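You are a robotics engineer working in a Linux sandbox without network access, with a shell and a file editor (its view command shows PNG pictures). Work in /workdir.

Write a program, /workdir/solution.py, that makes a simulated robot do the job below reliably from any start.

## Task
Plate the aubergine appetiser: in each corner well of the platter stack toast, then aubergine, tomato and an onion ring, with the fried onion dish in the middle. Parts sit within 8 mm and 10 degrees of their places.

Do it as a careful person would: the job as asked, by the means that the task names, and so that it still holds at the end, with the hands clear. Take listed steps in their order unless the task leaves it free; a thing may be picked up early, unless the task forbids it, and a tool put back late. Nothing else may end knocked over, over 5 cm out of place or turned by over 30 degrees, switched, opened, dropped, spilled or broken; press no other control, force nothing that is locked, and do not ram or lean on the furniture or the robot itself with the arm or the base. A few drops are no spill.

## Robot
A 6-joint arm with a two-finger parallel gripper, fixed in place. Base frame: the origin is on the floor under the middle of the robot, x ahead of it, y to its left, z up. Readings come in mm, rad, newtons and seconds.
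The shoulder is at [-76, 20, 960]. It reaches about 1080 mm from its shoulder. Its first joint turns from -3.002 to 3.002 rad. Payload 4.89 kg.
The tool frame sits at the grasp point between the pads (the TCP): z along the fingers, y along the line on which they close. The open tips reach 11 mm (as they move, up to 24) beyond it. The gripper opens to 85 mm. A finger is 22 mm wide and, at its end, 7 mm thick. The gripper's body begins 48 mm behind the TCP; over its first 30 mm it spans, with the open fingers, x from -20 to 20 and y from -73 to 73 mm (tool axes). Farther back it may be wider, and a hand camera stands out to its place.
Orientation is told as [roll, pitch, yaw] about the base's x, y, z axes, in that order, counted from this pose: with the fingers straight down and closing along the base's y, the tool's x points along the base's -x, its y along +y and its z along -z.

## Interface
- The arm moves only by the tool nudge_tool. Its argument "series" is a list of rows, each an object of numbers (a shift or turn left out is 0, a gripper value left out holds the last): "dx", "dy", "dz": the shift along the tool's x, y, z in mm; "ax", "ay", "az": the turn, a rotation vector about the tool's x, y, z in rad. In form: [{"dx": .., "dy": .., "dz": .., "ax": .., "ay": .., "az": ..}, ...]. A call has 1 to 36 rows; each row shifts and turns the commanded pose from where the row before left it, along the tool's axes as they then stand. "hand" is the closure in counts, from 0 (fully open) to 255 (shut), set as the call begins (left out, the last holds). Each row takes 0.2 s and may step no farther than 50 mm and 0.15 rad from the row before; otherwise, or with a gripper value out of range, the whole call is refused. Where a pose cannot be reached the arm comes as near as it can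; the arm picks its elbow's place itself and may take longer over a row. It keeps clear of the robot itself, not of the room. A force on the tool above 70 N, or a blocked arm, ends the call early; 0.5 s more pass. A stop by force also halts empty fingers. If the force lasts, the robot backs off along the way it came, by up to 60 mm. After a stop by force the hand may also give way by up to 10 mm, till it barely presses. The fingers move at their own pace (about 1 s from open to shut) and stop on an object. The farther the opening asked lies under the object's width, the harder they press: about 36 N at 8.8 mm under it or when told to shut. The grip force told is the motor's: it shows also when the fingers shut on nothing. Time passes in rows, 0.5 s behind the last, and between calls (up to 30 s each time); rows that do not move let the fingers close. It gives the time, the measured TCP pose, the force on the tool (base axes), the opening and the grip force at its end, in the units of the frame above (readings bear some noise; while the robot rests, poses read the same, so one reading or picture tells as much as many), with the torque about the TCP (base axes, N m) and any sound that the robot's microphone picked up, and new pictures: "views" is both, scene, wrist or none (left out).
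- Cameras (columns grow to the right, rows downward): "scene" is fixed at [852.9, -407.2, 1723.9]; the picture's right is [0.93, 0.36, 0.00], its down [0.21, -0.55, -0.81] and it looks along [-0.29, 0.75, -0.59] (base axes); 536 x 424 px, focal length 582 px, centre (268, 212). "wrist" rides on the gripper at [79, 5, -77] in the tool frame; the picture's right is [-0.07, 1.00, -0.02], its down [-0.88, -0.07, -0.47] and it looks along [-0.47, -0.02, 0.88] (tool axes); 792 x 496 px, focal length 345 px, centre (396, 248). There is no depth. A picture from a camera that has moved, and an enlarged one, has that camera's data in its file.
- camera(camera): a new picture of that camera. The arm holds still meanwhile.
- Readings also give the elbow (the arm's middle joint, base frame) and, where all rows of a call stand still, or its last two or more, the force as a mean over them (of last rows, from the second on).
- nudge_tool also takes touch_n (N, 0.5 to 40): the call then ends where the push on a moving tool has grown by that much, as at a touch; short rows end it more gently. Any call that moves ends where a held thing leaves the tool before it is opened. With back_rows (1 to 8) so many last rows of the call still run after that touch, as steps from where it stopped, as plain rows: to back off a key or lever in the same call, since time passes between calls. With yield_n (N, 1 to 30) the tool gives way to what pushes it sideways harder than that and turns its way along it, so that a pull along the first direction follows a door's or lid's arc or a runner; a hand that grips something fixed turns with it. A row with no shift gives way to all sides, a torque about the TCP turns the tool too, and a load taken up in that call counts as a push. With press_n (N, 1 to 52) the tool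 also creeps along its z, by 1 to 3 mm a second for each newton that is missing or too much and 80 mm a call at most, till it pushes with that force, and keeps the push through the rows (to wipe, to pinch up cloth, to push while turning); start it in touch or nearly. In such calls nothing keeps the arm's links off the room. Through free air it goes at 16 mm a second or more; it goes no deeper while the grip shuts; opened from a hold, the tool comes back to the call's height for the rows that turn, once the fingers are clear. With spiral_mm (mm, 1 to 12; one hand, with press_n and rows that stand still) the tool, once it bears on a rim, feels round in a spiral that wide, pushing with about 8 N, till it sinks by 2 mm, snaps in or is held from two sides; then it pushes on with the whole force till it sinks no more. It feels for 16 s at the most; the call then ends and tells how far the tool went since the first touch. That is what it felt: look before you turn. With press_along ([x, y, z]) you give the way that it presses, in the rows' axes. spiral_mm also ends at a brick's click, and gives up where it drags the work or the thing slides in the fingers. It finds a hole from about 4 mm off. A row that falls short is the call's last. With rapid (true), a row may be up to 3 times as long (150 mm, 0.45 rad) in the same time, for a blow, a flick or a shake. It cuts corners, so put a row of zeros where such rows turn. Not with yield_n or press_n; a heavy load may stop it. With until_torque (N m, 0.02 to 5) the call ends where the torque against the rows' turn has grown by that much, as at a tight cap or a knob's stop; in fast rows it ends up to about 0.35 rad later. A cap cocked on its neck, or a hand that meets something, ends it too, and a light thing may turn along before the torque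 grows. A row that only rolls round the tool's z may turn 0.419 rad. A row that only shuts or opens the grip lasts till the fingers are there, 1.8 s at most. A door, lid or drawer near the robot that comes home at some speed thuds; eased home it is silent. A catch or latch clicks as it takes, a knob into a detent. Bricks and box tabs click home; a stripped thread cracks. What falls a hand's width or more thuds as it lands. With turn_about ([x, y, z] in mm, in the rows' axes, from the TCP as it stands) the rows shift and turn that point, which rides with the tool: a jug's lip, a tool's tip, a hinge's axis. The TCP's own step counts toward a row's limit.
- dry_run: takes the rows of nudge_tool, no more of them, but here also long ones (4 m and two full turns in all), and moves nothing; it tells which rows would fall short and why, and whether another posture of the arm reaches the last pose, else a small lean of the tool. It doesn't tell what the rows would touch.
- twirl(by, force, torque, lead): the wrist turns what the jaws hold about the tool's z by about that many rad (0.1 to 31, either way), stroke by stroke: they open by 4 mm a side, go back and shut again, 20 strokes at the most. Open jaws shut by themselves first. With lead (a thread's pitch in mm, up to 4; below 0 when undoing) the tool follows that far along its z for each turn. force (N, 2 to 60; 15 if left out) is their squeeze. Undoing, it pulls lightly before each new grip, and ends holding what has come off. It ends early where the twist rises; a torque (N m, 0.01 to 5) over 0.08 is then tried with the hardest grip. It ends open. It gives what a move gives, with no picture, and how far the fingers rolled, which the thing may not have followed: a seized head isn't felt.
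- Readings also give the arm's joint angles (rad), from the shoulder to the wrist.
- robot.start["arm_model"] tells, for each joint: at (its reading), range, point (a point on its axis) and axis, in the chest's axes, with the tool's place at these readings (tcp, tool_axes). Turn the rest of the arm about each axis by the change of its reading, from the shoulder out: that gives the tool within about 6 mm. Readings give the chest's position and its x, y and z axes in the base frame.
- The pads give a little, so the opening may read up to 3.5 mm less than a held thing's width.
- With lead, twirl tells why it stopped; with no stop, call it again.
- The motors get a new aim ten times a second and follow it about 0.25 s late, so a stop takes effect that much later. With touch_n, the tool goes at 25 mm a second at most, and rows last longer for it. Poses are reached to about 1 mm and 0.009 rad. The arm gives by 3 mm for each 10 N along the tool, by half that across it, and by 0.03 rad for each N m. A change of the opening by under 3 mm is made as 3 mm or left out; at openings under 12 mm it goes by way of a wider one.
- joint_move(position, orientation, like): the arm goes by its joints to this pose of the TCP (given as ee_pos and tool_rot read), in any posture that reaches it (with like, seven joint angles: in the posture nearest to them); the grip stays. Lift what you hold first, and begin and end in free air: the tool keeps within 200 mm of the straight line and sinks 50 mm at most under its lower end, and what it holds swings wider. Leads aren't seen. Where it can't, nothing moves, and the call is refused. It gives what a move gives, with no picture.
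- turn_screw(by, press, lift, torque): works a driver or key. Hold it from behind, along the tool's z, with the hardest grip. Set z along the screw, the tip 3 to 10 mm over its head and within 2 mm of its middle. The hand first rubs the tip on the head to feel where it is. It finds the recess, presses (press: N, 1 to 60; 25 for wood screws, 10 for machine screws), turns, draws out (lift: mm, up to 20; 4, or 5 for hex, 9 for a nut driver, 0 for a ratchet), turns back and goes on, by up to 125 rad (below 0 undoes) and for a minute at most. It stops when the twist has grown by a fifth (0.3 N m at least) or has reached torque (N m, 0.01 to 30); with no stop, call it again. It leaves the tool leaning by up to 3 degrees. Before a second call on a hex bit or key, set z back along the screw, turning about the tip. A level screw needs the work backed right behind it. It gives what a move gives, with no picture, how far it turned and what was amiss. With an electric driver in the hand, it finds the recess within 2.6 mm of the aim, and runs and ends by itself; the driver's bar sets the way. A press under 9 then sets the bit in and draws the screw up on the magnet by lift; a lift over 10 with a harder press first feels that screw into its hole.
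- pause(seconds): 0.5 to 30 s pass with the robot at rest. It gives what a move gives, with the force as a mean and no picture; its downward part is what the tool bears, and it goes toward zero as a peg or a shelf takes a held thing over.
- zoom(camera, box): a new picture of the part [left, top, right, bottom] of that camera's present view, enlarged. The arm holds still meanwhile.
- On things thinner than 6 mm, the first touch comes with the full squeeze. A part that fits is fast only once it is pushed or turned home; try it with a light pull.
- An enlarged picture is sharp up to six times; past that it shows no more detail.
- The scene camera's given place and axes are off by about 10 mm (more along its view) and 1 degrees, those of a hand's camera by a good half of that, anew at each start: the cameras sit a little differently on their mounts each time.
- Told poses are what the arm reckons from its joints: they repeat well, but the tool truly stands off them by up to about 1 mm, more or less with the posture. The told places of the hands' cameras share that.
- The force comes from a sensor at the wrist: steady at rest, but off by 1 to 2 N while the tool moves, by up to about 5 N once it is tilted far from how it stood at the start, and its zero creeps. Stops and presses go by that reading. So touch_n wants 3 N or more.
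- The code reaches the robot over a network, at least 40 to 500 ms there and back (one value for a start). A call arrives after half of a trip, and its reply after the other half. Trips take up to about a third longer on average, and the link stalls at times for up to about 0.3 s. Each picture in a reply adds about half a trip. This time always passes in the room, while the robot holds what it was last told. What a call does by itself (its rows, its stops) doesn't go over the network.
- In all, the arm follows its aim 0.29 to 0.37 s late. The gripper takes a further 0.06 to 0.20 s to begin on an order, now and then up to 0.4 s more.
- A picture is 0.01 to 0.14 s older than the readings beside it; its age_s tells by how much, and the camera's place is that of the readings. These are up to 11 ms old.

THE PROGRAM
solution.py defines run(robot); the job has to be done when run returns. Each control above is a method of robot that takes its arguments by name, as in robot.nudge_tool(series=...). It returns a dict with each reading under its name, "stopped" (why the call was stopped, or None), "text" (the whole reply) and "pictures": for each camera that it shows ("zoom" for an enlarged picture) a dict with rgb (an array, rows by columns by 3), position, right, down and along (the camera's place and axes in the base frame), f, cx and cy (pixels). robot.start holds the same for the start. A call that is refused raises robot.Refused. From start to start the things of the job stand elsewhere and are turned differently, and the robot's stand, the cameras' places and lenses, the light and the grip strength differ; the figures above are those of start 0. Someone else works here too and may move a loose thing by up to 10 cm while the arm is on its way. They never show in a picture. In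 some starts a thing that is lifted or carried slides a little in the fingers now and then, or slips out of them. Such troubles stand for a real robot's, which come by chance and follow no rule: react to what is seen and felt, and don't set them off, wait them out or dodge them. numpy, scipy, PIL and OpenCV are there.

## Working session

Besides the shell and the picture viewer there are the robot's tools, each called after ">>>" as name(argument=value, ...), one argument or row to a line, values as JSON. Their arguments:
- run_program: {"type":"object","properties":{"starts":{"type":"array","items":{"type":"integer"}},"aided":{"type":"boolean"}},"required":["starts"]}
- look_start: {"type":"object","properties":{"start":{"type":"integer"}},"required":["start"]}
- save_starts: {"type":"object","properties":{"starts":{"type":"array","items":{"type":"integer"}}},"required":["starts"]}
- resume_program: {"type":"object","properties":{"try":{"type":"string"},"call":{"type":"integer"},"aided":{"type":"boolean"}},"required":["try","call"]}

Start 0 reads:
clock: 0.0
ee_pos: [1.7, 516.0, 1193.8]
tool_rot: [0.0, 0.0, -0.002]
force: [0.0, 0.0, 0.0]
wrist_torque: [0.0, 0.0, 0.0]
grip_width: 85.1
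grip_force: 0.0
joint angles: [1.422, 0.03, 0.0, 1.41, 1.44, 1.571, 1.424]
elbow: [55.0, 14.0, 1384.9]
chest position: [-0.0, 0.0, 960.0]
chest axes: [[1.0, -0.0004, 0.0], [0.0004, 1.0, 0.0], [0.0, 0.0, 1.0]]
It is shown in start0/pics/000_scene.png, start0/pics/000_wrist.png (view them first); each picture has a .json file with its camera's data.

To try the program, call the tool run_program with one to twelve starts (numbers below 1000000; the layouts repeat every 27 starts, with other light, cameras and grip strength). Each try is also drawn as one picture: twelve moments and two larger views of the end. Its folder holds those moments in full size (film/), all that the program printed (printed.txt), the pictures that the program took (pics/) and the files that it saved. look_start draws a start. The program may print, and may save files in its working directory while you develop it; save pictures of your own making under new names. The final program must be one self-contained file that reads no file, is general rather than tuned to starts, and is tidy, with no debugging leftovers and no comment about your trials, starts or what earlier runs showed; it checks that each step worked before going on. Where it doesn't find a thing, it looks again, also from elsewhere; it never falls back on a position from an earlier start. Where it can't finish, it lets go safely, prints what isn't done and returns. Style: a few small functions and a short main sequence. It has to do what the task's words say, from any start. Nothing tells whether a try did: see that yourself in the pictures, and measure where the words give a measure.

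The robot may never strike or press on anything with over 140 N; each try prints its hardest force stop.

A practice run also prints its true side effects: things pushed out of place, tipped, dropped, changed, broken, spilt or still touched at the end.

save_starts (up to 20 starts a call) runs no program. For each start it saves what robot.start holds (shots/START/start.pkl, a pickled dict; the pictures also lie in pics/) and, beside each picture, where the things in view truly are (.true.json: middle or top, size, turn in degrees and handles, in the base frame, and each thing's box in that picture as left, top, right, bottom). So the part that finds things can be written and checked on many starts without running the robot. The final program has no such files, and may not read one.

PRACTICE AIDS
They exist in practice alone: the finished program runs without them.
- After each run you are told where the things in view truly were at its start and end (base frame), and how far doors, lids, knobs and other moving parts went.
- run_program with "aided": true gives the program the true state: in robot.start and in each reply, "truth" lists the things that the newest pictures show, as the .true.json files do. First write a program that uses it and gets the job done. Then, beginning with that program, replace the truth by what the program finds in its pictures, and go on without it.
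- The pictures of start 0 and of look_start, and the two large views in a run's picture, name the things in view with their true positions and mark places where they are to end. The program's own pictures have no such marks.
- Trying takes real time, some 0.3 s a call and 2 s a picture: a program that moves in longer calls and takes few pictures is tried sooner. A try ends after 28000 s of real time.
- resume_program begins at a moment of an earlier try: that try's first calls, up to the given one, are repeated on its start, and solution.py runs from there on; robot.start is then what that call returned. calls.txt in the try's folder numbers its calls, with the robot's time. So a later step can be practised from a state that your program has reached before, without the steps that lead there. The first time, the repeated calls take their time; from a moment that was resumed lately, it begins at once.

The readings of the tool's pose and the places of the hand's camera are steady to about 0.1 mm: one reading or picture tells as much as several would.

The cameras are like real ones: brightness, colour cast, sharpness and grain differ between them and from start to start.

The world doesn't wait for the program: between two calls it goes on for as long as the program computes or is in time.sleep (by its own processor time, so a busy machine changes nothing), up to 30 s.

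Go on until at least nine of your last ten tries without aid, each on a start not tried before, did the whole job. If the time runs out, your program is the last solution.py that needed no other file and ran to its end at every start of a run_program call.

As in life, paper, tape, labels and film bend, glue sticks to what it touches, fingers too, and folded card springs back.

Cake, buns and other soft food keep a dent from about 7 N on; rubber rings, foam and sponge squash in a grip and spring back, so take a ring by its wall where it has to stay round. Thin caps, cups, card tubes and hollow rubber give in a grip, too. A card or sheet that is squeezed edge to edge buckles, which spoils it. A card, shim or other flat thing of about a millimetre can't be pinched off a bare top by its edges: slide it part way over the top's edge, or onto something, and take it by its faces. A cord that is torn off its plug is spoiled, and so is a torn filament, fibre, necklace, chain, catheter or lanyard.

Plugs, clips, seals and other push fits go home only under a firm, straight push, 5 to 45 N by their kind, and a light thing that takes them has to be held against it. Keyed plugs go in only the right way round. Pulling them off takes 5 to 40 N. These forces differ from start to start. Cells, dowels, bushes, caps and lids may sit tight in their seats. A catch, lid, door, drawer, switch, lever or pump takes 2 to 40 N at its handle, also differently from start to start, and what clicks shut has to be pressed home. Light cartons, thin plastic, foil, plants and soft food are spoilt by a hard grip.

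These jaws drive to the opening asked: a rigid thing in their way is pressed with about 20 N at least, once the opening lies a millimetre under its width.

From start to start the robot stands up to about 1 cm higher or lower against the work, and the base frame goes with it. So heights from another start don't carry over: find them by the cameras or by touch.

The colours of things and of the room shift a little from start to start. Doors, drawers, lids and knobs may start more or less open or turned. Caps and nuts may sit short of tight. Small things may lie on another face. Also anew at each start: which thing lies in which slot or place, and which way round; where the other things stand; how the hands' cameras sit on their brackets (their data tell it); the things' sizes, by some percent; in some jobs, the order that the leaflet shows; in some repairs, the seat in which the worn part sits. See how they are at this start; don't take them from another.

```bash
cd /workdir; ls -laR . | head -50; cat start0/pics/*.json; nproc; free -g
```

```text
.:
total 16
drwxr-xr-x  4 agent agent 4096 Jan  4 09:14 .
drwxr-xr-x 22 root  root  4096 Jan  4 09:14 ..
drwxr-xr-x  2 agent agent 4096 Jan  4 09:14 pics
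drwxr-xr-x  3 agent agent 4096 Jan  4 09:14 start0

./pics:
total 8
drwxr-xr-x 2 agent agent 4096 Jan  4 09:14 .
drwxr-xr-x 4 agent agent 4096 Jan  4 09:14 ..

./start0:
total 12
drwxr-xr-x 3 agent agent 4096 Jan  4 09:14 .
drwxr-xr-x 4 agent agent 4096 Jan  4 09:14 ..
drwxr-xr-x 2 agent agent 4096 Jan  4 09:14 pics

./start0/pics:
total 872
drwxr-xr-x 2 agent agent   4096 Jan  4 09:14 .
drwxr-xr-x 3 agent agent   4096 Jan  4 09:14 ..
-rw-r--r-- 1 agent agent    196 Jan  1  1970 000_scene.json
-rw-r--r-- 1 agent agent 317078 Jan  1  1970 000_scene.png
-rw-r--r-- 1 agent agent    197 Jan  1  1970 000_wrist.json
-rw-r--r-- 1 agent agent 555021 Jan  1  1970 000_wrist.png
{"position": [852.9, -407.2, 1723.9], "right": [0.9316, 0.3635, 0.0], "down": [0.2145, -0.5497, -0.8073], "along": [-0.2935, 0.7521, -0.5901], "f": 582.5, "cx": 268.0, "cy": 212.0, "age_s": 0.054}{"position": [-78.1, 521.1, 1270.9], "right": [0.0714, 0.9973, 0.0184], "down": [0.8786, -0.0717, 0.4721], "along": [0.4722, -0.0175, -0.8813], "f": 344.7, "cx": 396.0, "cy": 248.0, "age_s": 0.026}2
               total        used        free      shared  buff/cache   available
Mem:               3           0           3           0           0           3
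Swap:              0           0           0
```

View /workdir/start0/pics/000_scene.png

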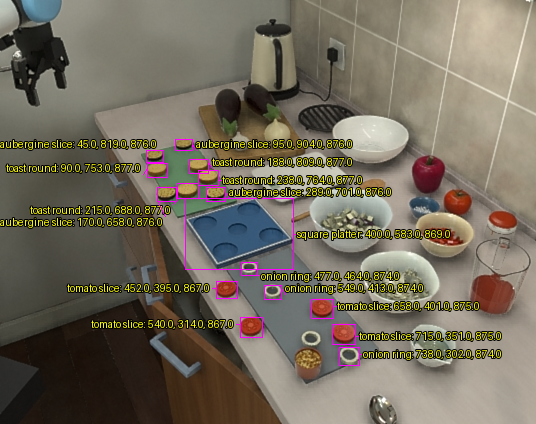

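View /workdir/start0/pics/000_wrist.png

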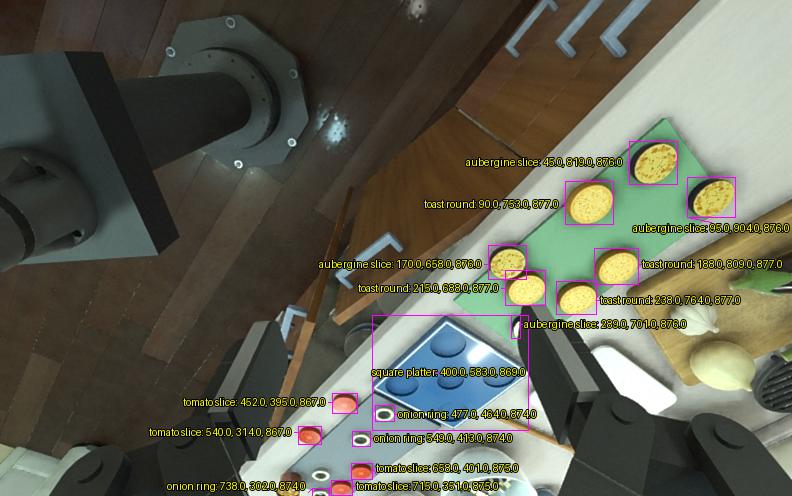

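>>> save_starts(
  starts=[0,1,2,3,4,5,6,7,8,9,10,11,12,13],
)

```text
shots/0: start.pkl, pics/000_scene.true.json, pics/000_wrist.true.json
shots/1: start.pkl, pics/000_scene.true.json, pics/000_wrist.true.json
shots/2: start.pkl, pics/000_scene.true.json, pics/000_wrist.true.json
shots/3: start.pkl, pics/000_scene.true.json, pics/000_wrist.true.json
shots/4: start.pkl, pics/000_scene.true.json, pics/000_wrist.true.json
shots/5: start.pkl, pics/000_scene.true.json, pics/000_wrist.true.json
shots/6: start.pkl, pics/000_scene.true.json, pics/000_wrist.true.json
shots/7: start.pkl, pics/000_scene.true.json, pics/000_wrist.true.json
shots/8: start.pkl, pics/000_scene.true.json, pics/000_wrist.true.json
shots/9: start.pkl, pics/000_scene.true.json, pics/000_wrist.true.json
shots/10: start.pkl, pics/000_scene.true.json, pics/000_wrist.true.json
shots/11: start.pkl, pics/000_scene.true.json, pics/000_wrist.true.json
shots/12: start.pkl, pics/000_scene.true.json, pics/000_wrist.true.json
shots/13: start.pkl, pics/000_scene.true.json, pics/000_wrist.true.json
```

```bash
cd /workdir; ls -R shots | head -30; cat shots/0/pics/*.true.json; python3 -c "
import pickle
s=pickle.load(open('shots/0/start.pkl','rb'))
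for k,v in s.items():
    if k!='pictures': print(k,v)
"; python3 -V; pip list 2>/dev/null
```

```text
shots:
0
1
10
11
12
13
2
3
4
5
6
7
8
9

shots/0:
pics
start.pkl

shots/0/pics:
000_scene.json
000_scene.png
000_scene.true.json
000_wrist.json
000_wrist.png
000_wrist.true.json

shots/1:
pics
{"time_s": 0.0, "things": [{"name": "square platter", "centre": [400.0, 583.0, 869.0], "size": [191.0, 191.0, 14.0], "yaw": -42.0, "tilt": 0, "foot_top_z": [862.0, 876.0], "box": [185, 198, 293, 269]}, {"name": "toast round", "centre": [215.0, 688.0, 877.0], "size": [53.0, 53.0, 14.0], "yaw": -151.0, "tilt": 0, "foot_top_z": [870.0, 884.0], "box": [177, 183, 198, 198]}, {"name": "toast round", "centre": [188.0, 809.0, 877.0], "size": [53.0, 53.0, 14.0], "yaw": 107.0, "tilt": 0, "foot_top_z": [870.0, 884.0], "box": [189, 159, 208, 173]}, {"name": "toast round", "centre": [238.0, 764.0, 877.0], "size": [53.0, 53.0, 14.0], "yaw": 79.0, "tilt": 0, "foot_top_z": [870.0, 884.0], "box": [198, 170, 218, 185]}, {"name": "toast round", "centre": [90.0, 753.0, 877.0], "size": [53.0, 53.0, 14.0], "yaw": -67.0, "tilt": 0, "foot_top_z": [870.0, 884.0], "box": [147, 163, 167, 177]}, {"name": "aubergine slice", "centre": [45.0, 819.0, 876.0], "size": [49.0, 49.0, 12.0], "yaw": -51.0, "tilt": 0, "foot_top_z": [870.0, 882.0], "box": [146, 150, 163, 162]}, {"name": "aubergine slice", "centre": [289.0, 701.0, 876.0], "size": [49.0, 49.0, 12.0], "yaw": 173.0, "tilt": 0, "foot_top_z": [870.0, 882.0], "box": [206, 187, 225, 201]}, {"name": "aubergine slice", "centre": [170.0, 658.0, 876.0], "size": [49.0, 49.0, 12.0], "yaw": 136.0, "tilt": 0, "foot_top_z": [870.0, 882.0], "box": [157, 187, 176, 201]}, {"name": "aubergine slice", "centre": [95.0, 904.0, 876.0], "size": [49.0, 49.0, 12.0], "yaw": 59.0, "tilt":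 0, "foot_top_z": [870.0, 882.0], "box": [175, 139, 192, 150]}, {"name": "tomato slice", "centre": [452.0, 395.0, 867.0], "size": [44.0, 44.0, 10.0], "yaw": -51.0, "tilt": 0, "foot_top_z": [862.0, 872.0], "box": [216, 281, 237, 298]}, {"name": "tomato slice", "centre": [540.0, 314.0, 867.0], "size": [44.0, 44.0, 10.0], "yaw": -146.0, "tilt": 0, "foot_top_z": [862.0, 872.0], "box": [240, 317, 262, 337]}, {"name": "tomato slice", "centre": [658.0, 401.0, 875.0], "size": [44.0, 44.0, 10.0], "yaw": 135.0, "tilt": 0, "foot_top_z": [870.0, 880.0], "box": [311, 299, 333, 318]}, {"name": "tomato slice", "centre": [715.0, 351.0, 875.0], "size": [44.0, 44.0, 10.0], "yaw": 127.0, "tilt": 0, "foot_top_z": [870.0, 880.0], "box": [332, 324, 355, 344]}, {"name": "onion ring", "centre": [549.0, 413.0, 874.0], "size": [35.0, 35.0, 9.0], "yaw": -81.0, "tilt": 0, "foot_top_z": [870.0, 879.0], "box": [264, 285, 281, 299]}, {"name": "onion ring", "centre": [738.0, 302.0, 874.0], "size": [35.0, 35.0, 9.0], "yaw": 150.0, "tilt": 0, "foot_top_z": [870.0, 879.0], "box": [339, 347, 359, 365]}, {"name": "onion ring", "centre": [477.0, 464.0, 874.0], "size": [35.0, 35.0, 9.0], "yaw": -56.0, "tilt": 0, "foot_top_z": [870.0, 879.0], "box": [241, 262, 257, 275]}]}{"time_s": 0.0, "things": [{"name": "square platter", "centre": [400.0, 583.0, 869.0], "size": [191.0, 191.0, 14.0], "yaw": -42.0, "tilt": 0, "foot_top_z": [862.0, 876.0], "box": [372, 315, 528, 430]}, {"name": "toast round", "centre": [215.0, 688.0, 877.0], "size": [53.0, 53.0, 14.0], "yaw": -151.0, "tilt": 0, "foot_top_z": [870.0, 884.0], "box": [505, 270, 545, 305]}, {"name": "toast round", "centre": [188.0, 809.0, 877.0], "size": [53.0, 53.0, 14.0], "yaw": 107.0, "tilt": 0, "foot_top_z": [870.0, 884.0], "box": [594, 248, 638, 284]}, {"name":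 "toast round", "centre": [238.0, 764.0, 877.0], "size": [53.0, 53.0, 14.0], "yaw": 79.0, "tilt": 0, "foot_top_z": [870.0, 884.0], "box": [556, 281, 596, 314]}, {"name": "toast round", "centre": [90.0, 753.0, 877.0], "size": [53.0, 53.0, 14.0], "yaw": -67.0, "tilt": 0, "foot_top_z": [870.0, 884.0], "box": [565, 181, 613, 224]}, {"name": "aubergine slice", "centre": [45.0, 819.0, 876.0], "size": [49.0, 49.0, 12.0], "yaw": -51.0, "tilt": 0, "foot_top_z": [870.0, 882.0], "box": [629, 141, 677, 184]}, {"name": "aubergine slice", "centre": [289.0, 701.0, 876.0], "size": [49.0, 49.0, 12.0], "yaw": 173.0, "tilt": 0, "foot_top_z": [870.0, 882.0], "box": [511, 315, 520, 338]}, {"name": "aubergine slice", "centre": [170.0, 658.0, 876.0], "size": [49.0, 49.0, 12.0], "yaw": 136.0, "tilt": 0, "foot_top_z": [870.0, 882.0], "box": [488, 245, 526, 279]}, {"name": "aubergine slice", "centre": [95.0, 904.0, 876.0], "size": [49.0, 49.0, 12.0], "yaw": 59.0, "tilt": 0, "foot_top_z": [870.0, 882.0], "box": [687, 177, 735, 217]}, {"name": "tomato slice", "centre": [452.0, 395.0, 867.0], "size": [44.0, 44.0, 10.0], "yaw": -51.0, "tilt": 0, "foot_top_z": [862.0, 872.0], "box": [332, 393, 357, 413]}, {"name": "tomato slice", "centre": [540.0, 314.0, 867.0], "size": [44.0, 44.0, 10.0], "yaw": -146.0, "tilt": 0, "foot_top_z": [862.0, 872.0], "box": [298, 426, 321, 444]}, {"name": "tomato slice", "centre": [658.0, 401.0, 875.0], "size": [44.0, 44.0, 10.0], "yaw": 135.0, "tilt": 0, "foot_top_z": [870.0, 880.0], "box": [351, 463, 372, 479]}, {"name": "tomato slice", "centre": [715.0, 351.0, 875.0], "size": [44.0, 44.0, 10.0], "yaw": 127.0, "tilt": 0, "foot_top_z": [870.0, 880.0], "box": [331, 480, 352, 495]}, {"name": "onion ring", "centre": [549.0, 413.0, 874.0], "size": [35.0, 35.0, 9.0], "yaw": -81.0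, "tilt": 0, "foot_top_z": [870.0, 879.0], "box": [352, 431, 370, 446]}, {"name": "onion ring", "centre": [738.0, 302.0, 874.0], "size": [35.0, 35.0, 9.0], "yaw": 150.0, "tilt": 0, "foot_top_z": [870.0, 879.0], "box": [312, 488, 329, 496]}, {"name": "onion ring", "centre": [477.0, 464.0, 874.0], "size": [35.0, 35.0, 9.0], "yaw": -56.0, "tilt": 0, "foot_top_z": [870.0, 879.0], "box": [375, 405, 394, 421]}]}stopped None
text clock: 0.0
ee_pos: [1.7, 516.0, 1193.8]
tool_rot: [0.0, 0.0, -0.002]
force: [0.0, 0.0, 0.0]
wrist_torque: [0.0, 0.0, 0.0]
grip_width: 85.1
grip_force: 0.0
joint angles: [1.422, 0.03, 0.0, 1.41, 1.44, 1.571, 1.424]
elbow: [55.0, 14.0, 1384.9]
chest position: [-0.0, 0.0, 960.0]
chest axes: [[1.0, -0.0004, 0.0], [0.0004, 1.0, 0.0], [0.0, 0.0, 1.0]]
clock 0.0
ee_pos [1.7, 516.0, 1193.8]
tool_rot [0.0, 0.0, -0.002]
force [0.0, 0.0, 0.0]
wrist_torque [0.0, 0.0, 0.0]
grip_width 85.1
grip_force 0.0
joint angles [1.422, 0.03, 0.0, 1.41, 1.44, 1.571, 1.424]
elbow [55.0, 14.0, 1384.9]
chest position [-0.0, 0.0, 960.0]
chest axes [[1.0, -0.0004, 0.0], [0.0004, 1.0, 0.0], [0.0, 0.0, 1.0]]
arm_model {'at': [1.42244, 0.03019, 0.0, 1.40988, 1.44059, 1.57097, 1.42367], 'range': [[-2.96706, 2.96706], [-1.65806, 1.95477], [0.0, 0.0], [0.03491, 2.86234], [-1.15192, 4.76475], [-2.96706, 2.96706], [-3.05433, 3.05433]], 'point': [[60.0, 0.0, 0.0], [-76.5, 20.4, 0.0], [-76.5, 20.4, 0.0], [55.0, 13.8, 424.8], [112.4, 398.1, 475.9], [-13.2, 416.9, 475.9], [1.6, 515.9, 375.9]], 'axis': [[0.0, 0.0, 1.0], [-0.989, 0.1478, 0.0], [0.0, 0.0, 0.0], [-0.989, 0.1478, 0.0], [0.989, -0.1478, 0.0], [-0.1478, -0.989, -0.0005], [0.0003, 0.0005, -1.0]], 'slides': [False, False, False, False, False, False, False], 'tcp': [1.7, 515.9, 233.9], 'tool_axes': [[-1.0, 0.0011, -0.0003], [0.0011, 1.0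, 0.0005], [0.0003, 0.0005, -1.0]]}
Python 3.13.15
```

>>> save_starts(
  starts=[14,15,16,17,18,19,20,21,22,23,24,25,26],
)

```text
shots/14: start.pkl, pics/000_scene.true.json, pics/000_wrist.true.json
shots/15: start.pkl, pics/000_scene.true.json, pics/000_wrist.true.json
shots/16: start.pkl, pics/000_scene.true.json, pics/000_wrist.true.json
shots/17: start.pkl, pics/000_scene.true.json, pics/000_wrist.true.json
shots/18: start.pkl, pics/000_scene.true.json, pics/000_wrist.true.json
shots/19: start.pkl, pics/000_scene.true.json, pics/000_wrist.true.json
shots/20: start.pkl, pics/000_scene.true.json, pics/000_wrist.true.json
shots/21: start.pkl, pics/000_scene.true.json, pics/000_wrist.true.json
shots/22: start.pkl, pics/000_scene.true.json, pics/000_wrist.true.json
shots/23: start.pkl, pics/000_scene.true.json, pics/000_wrist.true.json
shots/24: start.pkl, pics/000_scene.true.json, pics/000_wrist.true.json
shots/25: start.pkl, pics/000_scene.true.json, pics/000_wrist.true.json
shots/26: start.pkl, pics/000_scene.true.json, pics/000_wrist.true.json
```

```bash
cd /workdir; cat > summ.py <<'E'
import pickle,json,collections
for i in range(27):
    s=pickle.load(open(f'shots/{i}/start.pkl','rb'))
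    T={}
    for c in ('scene','wrist'):
        for t in json.load(open(f'shots/{i}/pics/000_{c}.true.json'))['things']:
            T[(t['name'],tuple(t['centre']))]=t
    print(i,s['ee_pos'],s['tool_rot'],s['joint angles'],s['pictures']['scene']['position'],s['pictures']['scene']['f'],s['pictures']['wrist']['f'],s['pictures']['wrist']['rgb'].shape)
    d=collections.defaultdict(list)
    for (n,c),t in T.items(): d[n].append(t)
    for n,ts in d.items():
        print('   ',n,ts[0]['size'],[(int(t['centre'][0]),int(t['centre'][1]),int(t['foot_top_z'][0])) for t in ts], ts[0]['yaw'] if 'plat' in n else '', set(t['tilt'] for t in ts))
E
python3 summ.py; python3 -c "
import cv2,scipy,numpy;print(cv2.__version__,scipy.__version__,numpy.__version__)"
```

```text
0 [1.7, 516.0, 1193.8] [0.0, 0.0, -0.002] [1.422, 0.03, 0.0, 1.41, 1.44, 1.571, 1.424] [ 852.9 -407.2 1723.9] 582.5 344.7 (496, 792, 3)
    square platter [191.0, 191.0, 14.0] [(400, 583, 862)] -42.0 {0}
    toast round [53.0, 53.0, 14.0] [(215, 688, 870), (188, 809, 870), (238, 764, 870), (90, 753, 870)]  {0}
    aubergine slice [49.0, 49.0, 12.0] [(45, 819, 870), (289, 701, 870), (170, 658, 870), (95, 904, 870)]  {0}
    tomato slice [44.0, 44.0, 10.0] [(452, 395, 862), (540, 314, 862), (658, 401, 870), (715, 351, 870)]  {0}
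    onion ring [35.0, 35.0, 9.0] [(549, 413, 870), (738, 302, 870), (477, 464, 870)]  {0}
1 [359.6, 246.4, 1169.9] [0.0, 0.0, 0.0] [0.335, -0.3, 0.0, 1.752, 1.454, 1.571, 0.335] [ 909.5  466.  1830. ] 394.7 328.0 (496, 792, 3)
    square platter [202.0, 202.0, 14.0] [(366, 710, 863)] -33.0 {0}
    toast round [56.0, 56.0, 14.0] [(0, 937, 871), (753, 530, 871), (155, 790, 871), (249, 873, 871)]  {0}
    aubergine slice [51.0, 51.0, 12.0] [(-38, 871, 871), (96, 905, 871), (175, 876, 871), (499, 593, 871)]  {0}
    tomato slice [46.0, 46.0, 10.0] [(221, 756, 871), (587, 622, 871), (686, 538, 871), (41, 826, 871)]  {0}
    onion ring [37.0, 37.0, 9.0] [(513, 673, 871), (652, 456, 871), (440, 545, 871)]  {0}
2 [405.2, 326.5, 1183.2] [0.0, 0.0, 0.0] [0.471, -0.079, 0.0, 1.545, 1.464, 1.571, 0.471] [ 824.2  -81.8 1644. ] 427.0 298.9 (496, 792, 3)
    square platter [195.0, 195.0, 14.0] [(484, 542, 866)] -53.0 {0}
    toast round [54.0, 54.0, 14.0] [(245, 932, 865), (287, 811, 875), (344, 761, 875), (381, 672, 875)]  {0, 19}
    aubergine slice [50.0, 50.0, 12.0] [(157, 840, 875), (595, 360, 875), (213, 741, 875), (312, 604, 875)]  {0}
    tomato slice [45.0, 45.0, 10.0] [(643, 458, 875), (758, 291, 875), (265, 676, 875), (692, 355, 875)]  {0}
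    onion ring [36.0, 36.0, 9.0] [(527, 394, 875), (573, 319, 875), (611, 303, 875)]  {0}
3 [356.1, 474.5, 1112.8] [0.0, 0.0, 0.0] [0.77, 0.122, 0.0, 1.517, 1.639, 1.571, 0.77] [ -84.  1302.5 1786.2] 410.1 313.7 (496, 792, 3)
    square platter [210.0, 210.0, 15.0] [(358, 743, 867)] -30.0 {0}
    toast round [58.0, 58.0, 15.0] [(16, 981, 875), (131, 936, 875), (626, 646, 875), (-12, 888, 875)]  {0}
    aubergine slice [54.0, 54.0, 13.0] [(245, 868, 875), (54, 826, 875), (212, 792, 875), (179, 875, 875)]  {0}
    tomato slice [48.0, 48.0, 11.0] [(493, 636, 875), (558, 632, 875), (106, 801, 875), (442, 579, 866)]  {0, 14}
    onion ring [39.0, 39.0, 10.0] [(650, 461, 867), (778, 584, 875), (570, 522, 875)]  {0}
4 [487.3, 16.1, 1171.4] [0.0, 0.0, 0.0] [-0.281, -0.199, 0.0, 1.677, 1.477, 1.571, -0.281] [ -36.9  994.3 1866.1] 420.5 298.5 (496, 792, 3)
    square platter [182.0, 182.0, 13.0] [(489, 579, 859)] -58.0 {0}
    toast round [50.0, 50.0, 13.0] [(258, 951, 866), (299, 748, 866), (268, 693, 857), (331, 681, 866)]  {0, 13}
    aubergine slice [46.0, 46.0, 11.0] [(549, 368, 866), (786, 280, 866), (320, 864, 866), (395, 761, 866)]  {0}
    tomato slice [42.0, 42.0, 9.0] [(631, 459, 866), (728, 350, 866), (247, 805, 866), (634, 403, 866)]  {0}
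    onion ring [33.0, 33.0, 8.0] [(540, 426, 866), (194, 896, 866), (631, 336, 866)]  {0}
5 [435.4, 188.5, 1151.5] [0.0, 0.0, 0.0] [0.14, -0.222, 0.0, 1.744, 1.522, 1.571, 0.14] [1040.7  -30.6 1710.6] 401.8 281.9 (496, 792, 3)
    square platter [190.0, 190.0, 14.0] [(624, 516, 861)] -63.0 {0}
    toast round [52.0, 52.0, 14.0] [(409, 883, 868), (451, 829, 868), (488, 718, 868), (555, 705, 868)]  {0}
    aubergine slice [48.0, 48.0, 12.0] [(346, 806, 868), (852, 131, 868), (453, 668, 868), (693, 345, 868)]  {0}
    tomato slice [44.0, 44.0, 10.0] [(514, 656, 868), (755, 307, 868), (785, 242, 868), (430, 737, 868)]  {0}
    onion ring [35.0, 35.0, 9.0] [(625, 287, 868), (676, 268, 868), (706, 215, 868)]  {0}
6 [516.0, -20.7, 1148.7] [0.0, 0.0, 0.003] [-0.344, -0.131, 0.0, 1.677, 1.546, 1.571, -0.347] [ 808.7 -358.4 1545.8] 495.3 284.3 (496, 792, 3)
    square platter [201.0, 201.0, 14.0] [(563, 429, 867)] -55.0 {0}
    toast round [55.0, 55.0, 14.0] [(517, 600, 875), (340, 737, 875), (448, 673, 875), (406, 546, 875)]  {0}
    aubergine slice [51.0, 51.0, 12.0] [(252, 714, 865), (307, 637, 866), (391, 626, 875), (750, 295, 875)]  {0, 19, 15}
    tomato slice [46.0, 46.0, 10.0] [(684, 310, 875), (357, 846, 875), (765, 193, 875), (679, 98, 875)]  {0}
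    onion ring [37.0, 37.0, 9.0] [(694, 192, 875), (746, 42, 875), (597, 220, 864)]  {0, 19}
7 [551.1, 154.0, 1113.8] [0.0, -0.002, 0.0] [0.04, 0.014, 0.0, 1.632, 1.648, 1.571, 0.042] [ 140.9  913.4 1747.9] 389.6 289.5 (496, 792, 3)
    square platter [195.0, 195.0, 14.0] [(682, 508, 851)] -56.0 {0}
    toast round [54.0, 54.0, 14.0] [(492, 905, 859), (561, 814, 859), (592, 724, 859), (644, 657, 859)]  {0}
    aubergine slice [50.0, 50.0, 12.0] [(791, 333, 859), (408, 743, 849), (497, 688, 859), (537, 635, 859)]  {0, 13}
    tomato slice [45.0, 45.0, 10.0] [(689, 348, 859), (399, 851, 859), (883, 268, 859), (878, 141, 859)]  {0}
    onion ring [36.0, 36.0, 9.0] [(716, 275, 849), (789, 420, 859), (783, 222, 859)]  {0, 18}
8 [367.8, 504.8, 1096.9] [-0.002, 0.002, -0.005] [0.796, 0.204, 0.0, 1.461, 1.663, 1.571, 0.799] [ 722.2  -76.7 1593.7] 437.9 290.1 (496, 792, 3)
    square platter [182.0, 182.0, 13.0] [(447, 605, 857)] -53.0 {0}
    toast round [50.0, 50.0, 13.0] [(719, 412, 865), (282, 924, 865), (313, 841, 865), (314, 736, 865)]  {0}
    aubergine slice [46.0, 46.0, 11.0] [(655, 458, 865), (595, 514, 865), (387, 807, 865)]  {0}
    tomato slice [42.0, 42.0, 9.0] [(760, 346, 865), (216, 964, 865), (235, 870, 865), (270, 800, 865)]  {0}
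    onion ring [33.0, 33.0, 8.0] [(521, 424, 857), (572, 328, 857), (646, 386, 865), (608, 280, 857)]  {0}
9 [602.9, 43.0, 1156.7] [0.0, 0.0, 0.0] [-0.169, 0.086, 0.0, 1.449, 1.532, 1.571, -0.169] [ 512.9 1201.  1807.6] 416.3 292.7 (496, 792, 3)
    square platter [187.0, 187.0, 13.0] [(590, 485, 863)] -58.0 {0}
    toast round [51.0, 51.0, 13.0] [(821, 115, 870), (774, 318, 870), (710, 272, 870), (723, 414, 870)]  {0}
    aubergine slice [48.0, 48.0, 11.0] [(427, 604, 870), (333, 687, 863), (373, 635, 863), (653, 340, 870)]  {0}
    tomato slice [43.0, 43.0, 10.0] [(480, 569, 870), (734, 183, 870), (405, 694, 870), (332, 786, 870)]  {0}
    onion ring [34.0, 34.0, 9.0] [(457, 699, 870), (537, 652, 870), (645, 241, 863)]  {0}
10 [309.5, 364.7, 1138.4] [0.0, 0.0, 0.0] [0.663, -0.168, 0.0, 1.735, 1.567, 1.571, 0.663] [ 999.6  -23.2 1702.5] 466.9 306.8 (496, 792, 3)
    square platter [185.0, 185.0, 13.0] [(539, 537, 853)] -47.0 {0}
    toast round [51.0, 51.0, 13.0] [(318, 905, 861), (348, 837, 861), (421, 758, 861), (453, 697, 861)]  {0}
    aubergine slice [47.0, 47.0, 11.0] [(214, 823, 853), (281, 757, 852), (342, 732, 861), (389, 669, 861)]  {0, 12}
    tomato slice [43.0, 43.0, 9.0] [(563, 356, 853), (720, 403, 861), (777, 323, 861), (809, 238, 861)]  {0}
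    onion ring [34.0, 34.0, 9.0] [(601, 306, 853), (734, 350, 861), (630, 400, 861)]  {0}
11 [365.8, 278.3, 1120.8] [0.0, 0.0, 0.0] [0.408, -0.239, 0.0, 1.836, 1.597, 1.571, 0.408] [ 704.7  166.4 1825.7] 443.1 325.9 (496, 792, 3)
    square platter [188.0, 188.0, 13.0] [(445, 604, 856)] -40.0 {0}
    toast round [52.0, 52.0, 13.0] [(136, 746, 863), (226, 828, 863), (291, 760, 863), (358, 729, 863)]  {0}
    aubergine slice [48.0, 48.0, 12.0] [(779, 352, 863), (60, 778, 863), (130, 868, 863), (299, 646, 863)]  {0}
    tomato slice [43.0, 43.0, 10.0] [(592, 559, 863), (636, 508, 863), (711, 435, 863), (241, 705, 863)]  {0}
    onion ring [35.0, 35.0, 9.0] [(641, 354, 863), (590, 447, 863), (610, 400, 863)]  {0}
12 [469.9, -0.0, 1176.0] [-0.002, 0.0, 0.002] [-0.333, -0.243, 0.0, 1.696, 1.456, 1.571, -0.335] [1193.5   96.  1793.5] 434.1 330.0 (496, 792, 3)
    square platter [183.0, 183.0, 13.0] [(607, 426, 858)] -50.0 {0}
    toast round [50.0, 50.0, 13.0] [(853, 103, 866), (481, 700, 866), (497, 634, 866), (541, 578, 866)]  {0}
    aubergine slice [47.0, 47.0, 11.0] [(322, 722, 866), (400, 784, 866), (419, 606, 866), (486, 523, 866)]  {0}
    tomato slice [42.0, 42.0, 9.0] [(718, 300, 866), (746, 254, 866), (716, 117, 866), (380, 652, 866)]  {0}
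    onion ring [34.0, 34.0, 8.0] [(812, 221, 866), (690, 233, 866), (713, 162, 866)]  {0}
13 [546.5, 164.6, 1137.6] [0.0, 0.0, -0.002] [0.063, 0.009, 0.0, 1.576, 1.585, 1.571, 0.063] [ -70.1  634.  1890.4] 401.7 332.5 (496, 792, 3)
    square platter [202.0, 202.0, 14.0] [(496, 679, 869)] -38.0 {0}
    toast round [56.0, 56.0, 14.0] [(180, 951, 877), (241, 911, 877), (262, 762, 877), (100, 856, 877)]  {0}
    aubergine slice [52.0, 52.0, 12.0] [(805, 520, 877), (646, 456, 877), (234, 831, 877), (307, 688, 867)]  {0, 15}
    tomato slice [46.0, 46.0, 10.0] [(729, 455, 877), (398, 804, 877), (865, 424, 877), (683, 554, 877)]  {0}
    onion ring [37.0, 37.0, 9.0] [(602, 596, 877), (620, 504, 877), (195, 794, 877)]  {0}
14 [496.8, 276.0, 1141.0] [0.0, -0.002, 0.0] [0.302, 0.016, 0.0, 1.56, 1.578, 1.573, 0.3] [ -18.9  863.2 1762.8] 468.3 288.0 (496, 792, 3)
    square platter [201.0, 201.0, 14.0] [(501, 596, 852)] -50.0 {0}
    toast round [55.0, 55.0, 14.0] [(239, 954, 860), (281, 876, 860), (378, 812, 860), (420, 756, 860)]  {0}
    aubergine slice [51.0, 51.0, 12.0] [(182, 858, 860), (219, 806, 860), (718, 263, 860), (307, 679, 860)]  {0}
    tomato slice [46.0, 46.0, 10.0] [(641, 516, 860), (678, 468, 860), (741, 409, 860), (286, 759, 860)]  {0}
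    onion ring [37.0, 37.0, 9.0] [(585, 452, 860), (569, 403, 860), (613, 346, 860)]  {0}
15 [553.5, 87.4, 1103.9] [-0.002, 0.0, 0.0] [-0.096, -0.017, 0.0, 1.688, 1.67, 1.573, -0.096] [1223.2   65.5 1808.1] 419.2 304.5 (496, 792, 3)
    square platter [185.0, 185.0, 13.0] [(706, 479, 863)] -72.0 {0}
    toast round [51.0, 51.0, 13.0] [(521, 833, 871), (593, 767, 871), (605, 699, 871), (857, 311, 871)]  {0}
    aubergine slice [47.0, 47.0, 11.0] [(797, 202, 871), (466, 742, 871), (853, 380, 871), (521, 656, 871)]  {0}
    tomato slice [42.0, 42.0, 9.0] [(639, 645, 871), (578, 584, 871), (896, 227, 871), (836, 140, 871)]  {0}
    onion ring [34.0, 34.0, 8.0] [(422, 797, 871), (791, 254, 871), (715, 326, 863)]  {0, 17}
16 [-48.3, 471.8, 1169.1] [0.0, 0.0, 0.0] [1.515, -0.061, 0.0, 1.564, 1.501, 1.571, 1.515] [-290.3  675.2 1675.9] 582.5 318.3 (496, 792, 3)
    square platter [206.0, 206.0, 15.0] [(455, 584, 865)] -53.0 {0}
    toast round [57.0, 57.0, 15.0] [(219, 960, 864), (307, 828, 872), (316, 748, 872), (311, 677, 872)]  {0, 15}
    aubergine slice [53.0, 53.0, 13.0] [(162, 771, 864), (655, 206, 872), (219, 840, 872), (385, 728, 872)]  {0, 9}
    tomato slice [47.0, 47.0, 11.0] [(595, 483, 872), (653, 405, 872), (692, 353, 872), (251, 706, 872)]  {0}
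    onion ring [38.0, 38.0, 9.0] [(491, 423, 872), (590, 371, 872), (509, 341, 863)]  {0, 12}
17 [422.5, 215.7, 1199.7] [0.003, 0.0, 0.0] [0.211, -0.206, 0.0, 1.607, 1.403, 1.567, 0.211] [1077.3   93.2 1842.1] 397.2 296.3 (496, 792, 3)
    square platter [185.0, 185.0, 13.0] [(542, 535, 867)] -44.0 {0}
    toast round [51.0, 51.0, 13.0] [(860, 210, 876), (483, 724, 876), (407, 772, 876), (211, 814, 876)]  {0}
    aubergine slice [47.0, 47.0, 11.0] [(788, 326, 876), (270, 713, 876), (326, 634, 865), (714, 358, 876)]  {0, 12}
    tomato slice [42.0, 42.0, 9.0] [(262, 873, 876), (710, 445, 876), (392, 625, 876), (334, 824, 876)]  {0}
    onion ring [34.0, 34.0, 8.0] [(602, 381, 876), (724, 305, 876), (647, 408, 876)]  {0}
18 [212.6, 416.1, 1142.2] [0.0, 0.002, 0.002] [0.911, -0.164, 0.0, 1.721, 1.557, 1.569, 0.911] [ 674.4 -211.6 1629.6] 422.1 301.5 (496, 792, 3)
    square platter [191.0, 191.0, 14.0] [(586, 503, 854)] -53.0 {0}
    toast round [53.0, 53.0, 14.0] [(316, 874, 863), (409, 799, 863), (467, 738, 863), (351, 737, 863)]  {0}
    aubergine slice [49.0, 49.0, 12.0] [(249, 767, 863), (353, 661, 863), (531, 709, 863), (752, 195, 863)]  {0}
    tomato slice [44.0, 44.0, 10.0] [(753, 431, 863), (877, 224, 863), (817, 275, 863), (426, 614, 863)]  {0}
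    onion ring [35.0, 35.0, 9.0] [(627, 340, 863), (691, 340, 863), (714, 233, 863)]  {0}
19 [537.5, 198.7, 1150.8] [0.0, 0.0, 0.0] [0.133, 0.017, 0.0, 1.534, 1.552, 1.571, 0.133] [ 900.   -47.1 1855.8] 409.5 311.1 (496, 792, 3)
    square platter [205.0, 205.0, 15.0] [(592, 481, 864)] -55.0 {0}
    toast round [56.0, 56.0, 15.0] [(359, 845, 872), (366, 715, 872), (401, 649, 872), (480, 693, 872)]  {0}
    aubergine slice [52.0, 52.0, 13.0] [(861, 202, 872), (318, 666, 862), (542, 628, 872), (467, 580, 872)]  {0, 9}
    tomato slice [47.0, 47.0, 10.0] [(723, 295, 872), (850, 136, 872), (809, 258, 872), (293, 786, 872)]  {0}
    onion ring [38.0, 38.0, 9.0] [(651, 366, 872), (670, 237, 872), (685, 197, 872)]  {0}
20 [44.6, 558.6, 1110.3] [0.0, 0.0, 0.0] [1.356, 0.122, 0.0, 1.525, 1.648, 1.571, 1.356] [1036.3  340.7 1844.2] 422.6 293.6 (496, 792, 3)
    square platter [184.0, 184.0, 13.0] [(507, 617, 852)] -43.0 {0}
    toast round [51.0, 51.0, 13.0] [(200, 900, 860), (269, 915, 860), (406, 845, 860), (419, 772, 860)]  {0}
    aubergine slice [47.0, 47.0, 11.0] [(117, 824, 851), (684, 535, 860), (290, 688, 852), (374, 701, 860)]  {0, 14}
    tomato slice [42.0, 42.0, 9.0] [(266, 761, 860), (703, 481, 860), (797, 473, 860), (824, 408, 860)]  {0}
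    onion ring [34.0, 34.0, 8.0] [(602, 445, 860), (662, 400, 860), (835, 316, 860)]  {0}
21 [610.8, 142.6, 1150.4] [0.002, 0.0, 0.0] [0.014, 0.143, 0.0, 1.396, 1.541, 1.569, 0.014] [-134.4  762.1 1823.3] 433.7 304.3 (496, 792, 3)
    square platter [192.0, 192.0, 14.0] [(503, 632, 861)] -50.0 {0}
    toast round [53.0, 53.0, 14.0] [(275, 1003, 870), (396, 788, 870), (381, 873, 870), (641, 538, 870)]  {0}
    aubergine slice [49.0, 49.0, 12.0] [(163, 887, 858), (299, 924, 870), (665, 399, 870), (309, 695, 859)]  {0, 19, 15}
    tomato slice [44.0, 44.0, 10.0] [(269, 857, 870), (673, 457, 870), (271, 762, 870), (673, 264, 859)]  {0, 25}
    onion ring [35.0, 35.0, 9.0] [(585, 510, 870), (711, 220, 859), (573, 399, 870)]  {0, 22}
22 [432.9, 344.1, 1151.7] [-0.002, 0.0, 0.0] [0.478, -0.005, 0.0, 1.553, 1.546, 1.571, 0.478] [1206.9  115.7 1835.8] 447.5 303.4 (496, 792, 3)
    square platter [187.0, 187.0, 13.0] [(604, 550, 856)] -64.0 {0}
    toast round [52.0, 52.0, 13.0] [(458, 661, 864), (474, 847, 864), (508, 753, 864), (536, 690, 864)]  {0}
    aubergine slice [48.0, 48.0, 11.0] [(353, 876, 864), (382, 793, 864), (418, 725, 864), (423, 925, 864)]  {0}
    tomato slice [43.0, 43.0, 10.0] [(765, 414, 864), (786, 351, 864), (817, 282, 864), (818, 172, 864)]  {0}
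    onion ring [34.0, 34.0, 9.0] [(674, 357, 864), (619, 355, 856), (709, 291, 864)]  {0}
23 [184.0, 437.1, 1203.7] [0.0, 0.0, 0.0] [0.995, -0.124, 0.0, 1.532, 1.408, 1.571, 0.993] [ 777.   188.1 1783.5] 449.7 338.7 (496, 792, 3)
    square platter [189.0, 189.0, 14.0] [(261, 698, 858)] -36.0 {0}
    toast round [52.0, 52.0, 14.0] [(-103, 931, 866), (16, 913, 866), (65, 867, 866), (145, 899, 866)]  {0}
    aubergine slice [48.0, 48.0, 12.0] [(-139, 826, 855), (-31, 822, 866), (33, 796, 866), (103, 796, 866)]  {0, 22}
    tomato slice [43.0, 43.0, 10.0] [(429, 481, 857), (476, 637, 866), (575, 552, 866), (606, 439, 866)]  {0, 13}
    onion ring [35.0, 35.0, 9.0] [(371, 621, 866), (463, 540, 866), (506, 434, 855)]  {0, 27}
24 [194.2, 430.1, 1176.0] [-0.002, 0.0, 0.0] [0.967, -0.141, 0.0, 1.618, 1.475, 1.573, 0.967] [-128.3  712.  1758.1] 406.5 297.2 (496, 792, 3)
    square platter [210.0, 210.0, 15.0] [(450, 657, 869)] -48.0 {0}
    toast round [58.0, 58.0, 15.0] [(191, 1008, 877), (274, 914, 877), (329, 857, 877), (280, 727, 877)]  {0}
    aubergine slice [54.0, 54.0, 13.0] [(118, 895, 877), (200, 848, 877), (237, 786, 877), (355, 770, 877)]  {0}
    tomato slice [48.0, 48.0, 11.0] [(578, 550, 877), (646, 528, 877), (676, 423, 877), (734, 416, 877)]  {0}
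    onion ring [39.0, 39.0, 10.0] [(489, 505, 877), (618, 394, 877), (556, 407, 877)]  {0}
25 [128.5, 558.5, 1152.3] [0.0, 0.0, 0.0] [1.208, 0.129, 0.0, 1.41, 1.539, 1.571, 1.208] [ -28.8  804.7 1746.2] 448.6 289.2 (496, 792, 3)
    square platter [209.0, 209.0, 15.0] [(557, 607, 865)] -53.0 {0}
    toast round [57.0, 57.0, 15.0] [(237, 901, 873), (348, 754, 873), (323, 821, 873), (405, 888, 873)]  {0}
    aubergine slice [53.0, 53.0, 13.0] [(324, 954, 873), (850, 337, 873), (715, 341, 873), (402, 711, 873)]  {0}
    tomato slice [48.0, 48.0, 11.0] [(666, 458, 873), (724, 412, 873), (459, 765, 873), (407, 816, 873)]  {0}
    onion ring [38.0, 38.0, 10.0] [(594, 392, 873), (747, 194, 865), (646, 336, 873)]  {0}
26 [412.5, 285.0, 1123.6] [0.0, -0.002, 0.002] [0.38, -0.14, 0.0, 1.749, 1.613, 1.571, 0.379] [ 137.1 1180.2 1756. ] 415.2 309.2 (496, 792, 3)
    square platter [181.0, 181.0, 13.0] [(430, 516, 850)] -45.0 {0}
    toast round [50.0, 50.0, 13.0] [(201, 883, 859), (217, 801, 859), (273, 732, 859), (347, 648, 859)]  {0}
    aubergine slice [46.0, 46.0, 11.0] [(137, 812, 859), (155, 744, 859), (203, 679, 859), (298, 611, 859)]  {0}
    tomato slice [42.0, 42.0, 9.0] [(604, 455, 859), (628, 379, 859), (708, 337, 859), (758, 238, 859)]  {0}
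    onion ring [33.0, 33.0, 8.0] [(558, 422, 859), (529, 354, 859), (766, 300, 859)]  {0}
4.12.0 1.16.1 2.3.5
```

```bash
cd /workdir; python3 -c "
from PIL import Image
for k in range(3):
    W=Image.new('RGB',(536*3,424*3))
    for j in range(9):
        im=Image.open(f'shots/{k*9+j}/pics/000_scene.png'); print(im.size,end=' ')
        W.paste(im,(536*(j%3),424*(j//3)))
    W.save(f'pics/scenes{k}.png')
"
```

```text
(536, 424) (536, 424) (536, 424) (536, 424) (536, 424) (536, 424) (536, 424) (536, 424) (536, 424) (536, 424) (536, 424) (536, 424) (536, 424) (536, 424) (536, 424) (536, 424) (536, 424) (536, 424) (536, 424) (536, 424) (536, 424) (536, 424) (536, 424) (536, 424) (536, 424) (536, 424) (536, 424) 
```

View /workdir/pics/scenes0.png

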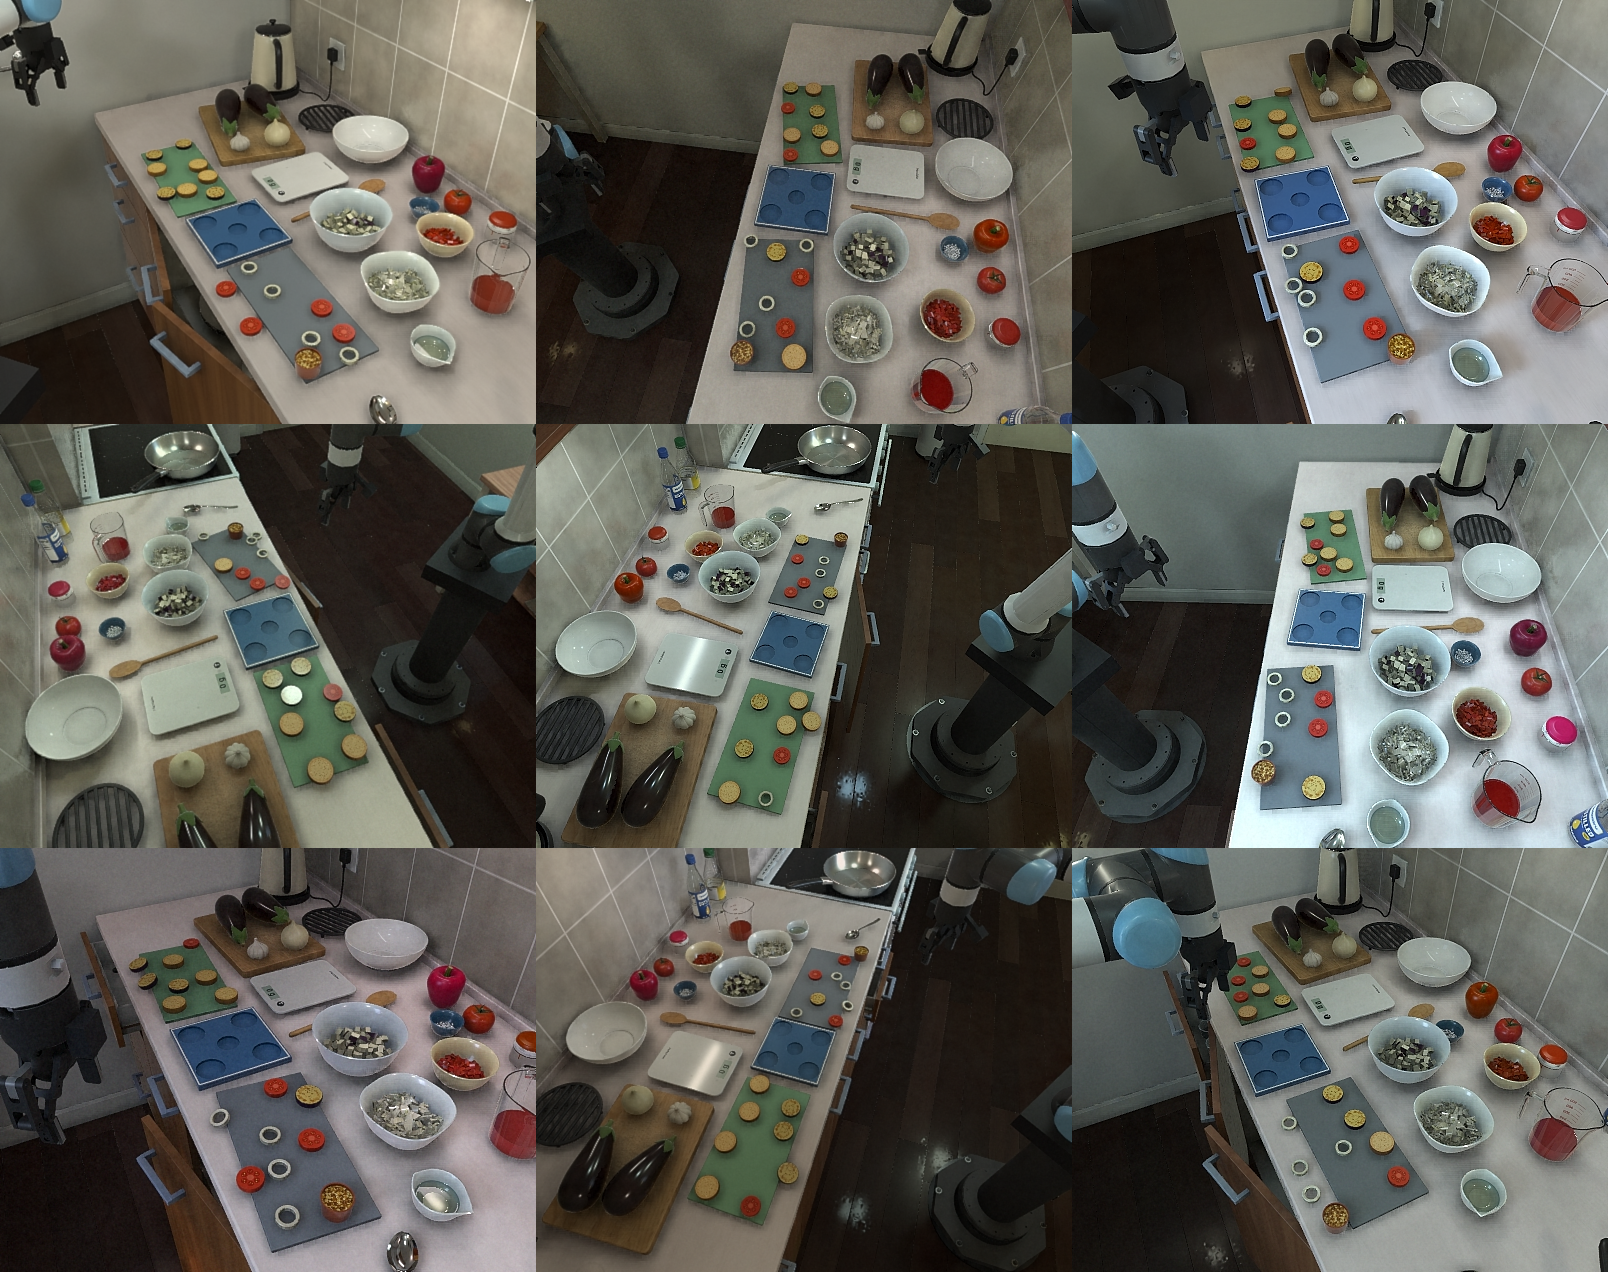

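>>> look_start(
  start=21,
)

```text
clock: 0.0
ee_pos: [610.8, 142.6, 1150.4]
tool_rot: [0.002, 0.0, 0.0]
force: [0.0, 0.0, 0.0]
wrist_torque: [0.0, 0.0, 0.0]
grip_width: 85.0
grip_force: 0.1
joint angles: [0.014, 0.143, 0.0, 1.396, 1.541, 1.569, 0.014]
elbow: [121.1, 8.0, 1381.0]
chest position: [0.0, -0.0, 960.0]
chest axes: [[1.0, 0.0005, 0.0], [-0.0005, 1.0, 0.0], [0.0, 0.0, 1.0]]
pictures: runs/003_start21/pics/000_scene.png, runs/003_start21/pics/000_wrist.png
```

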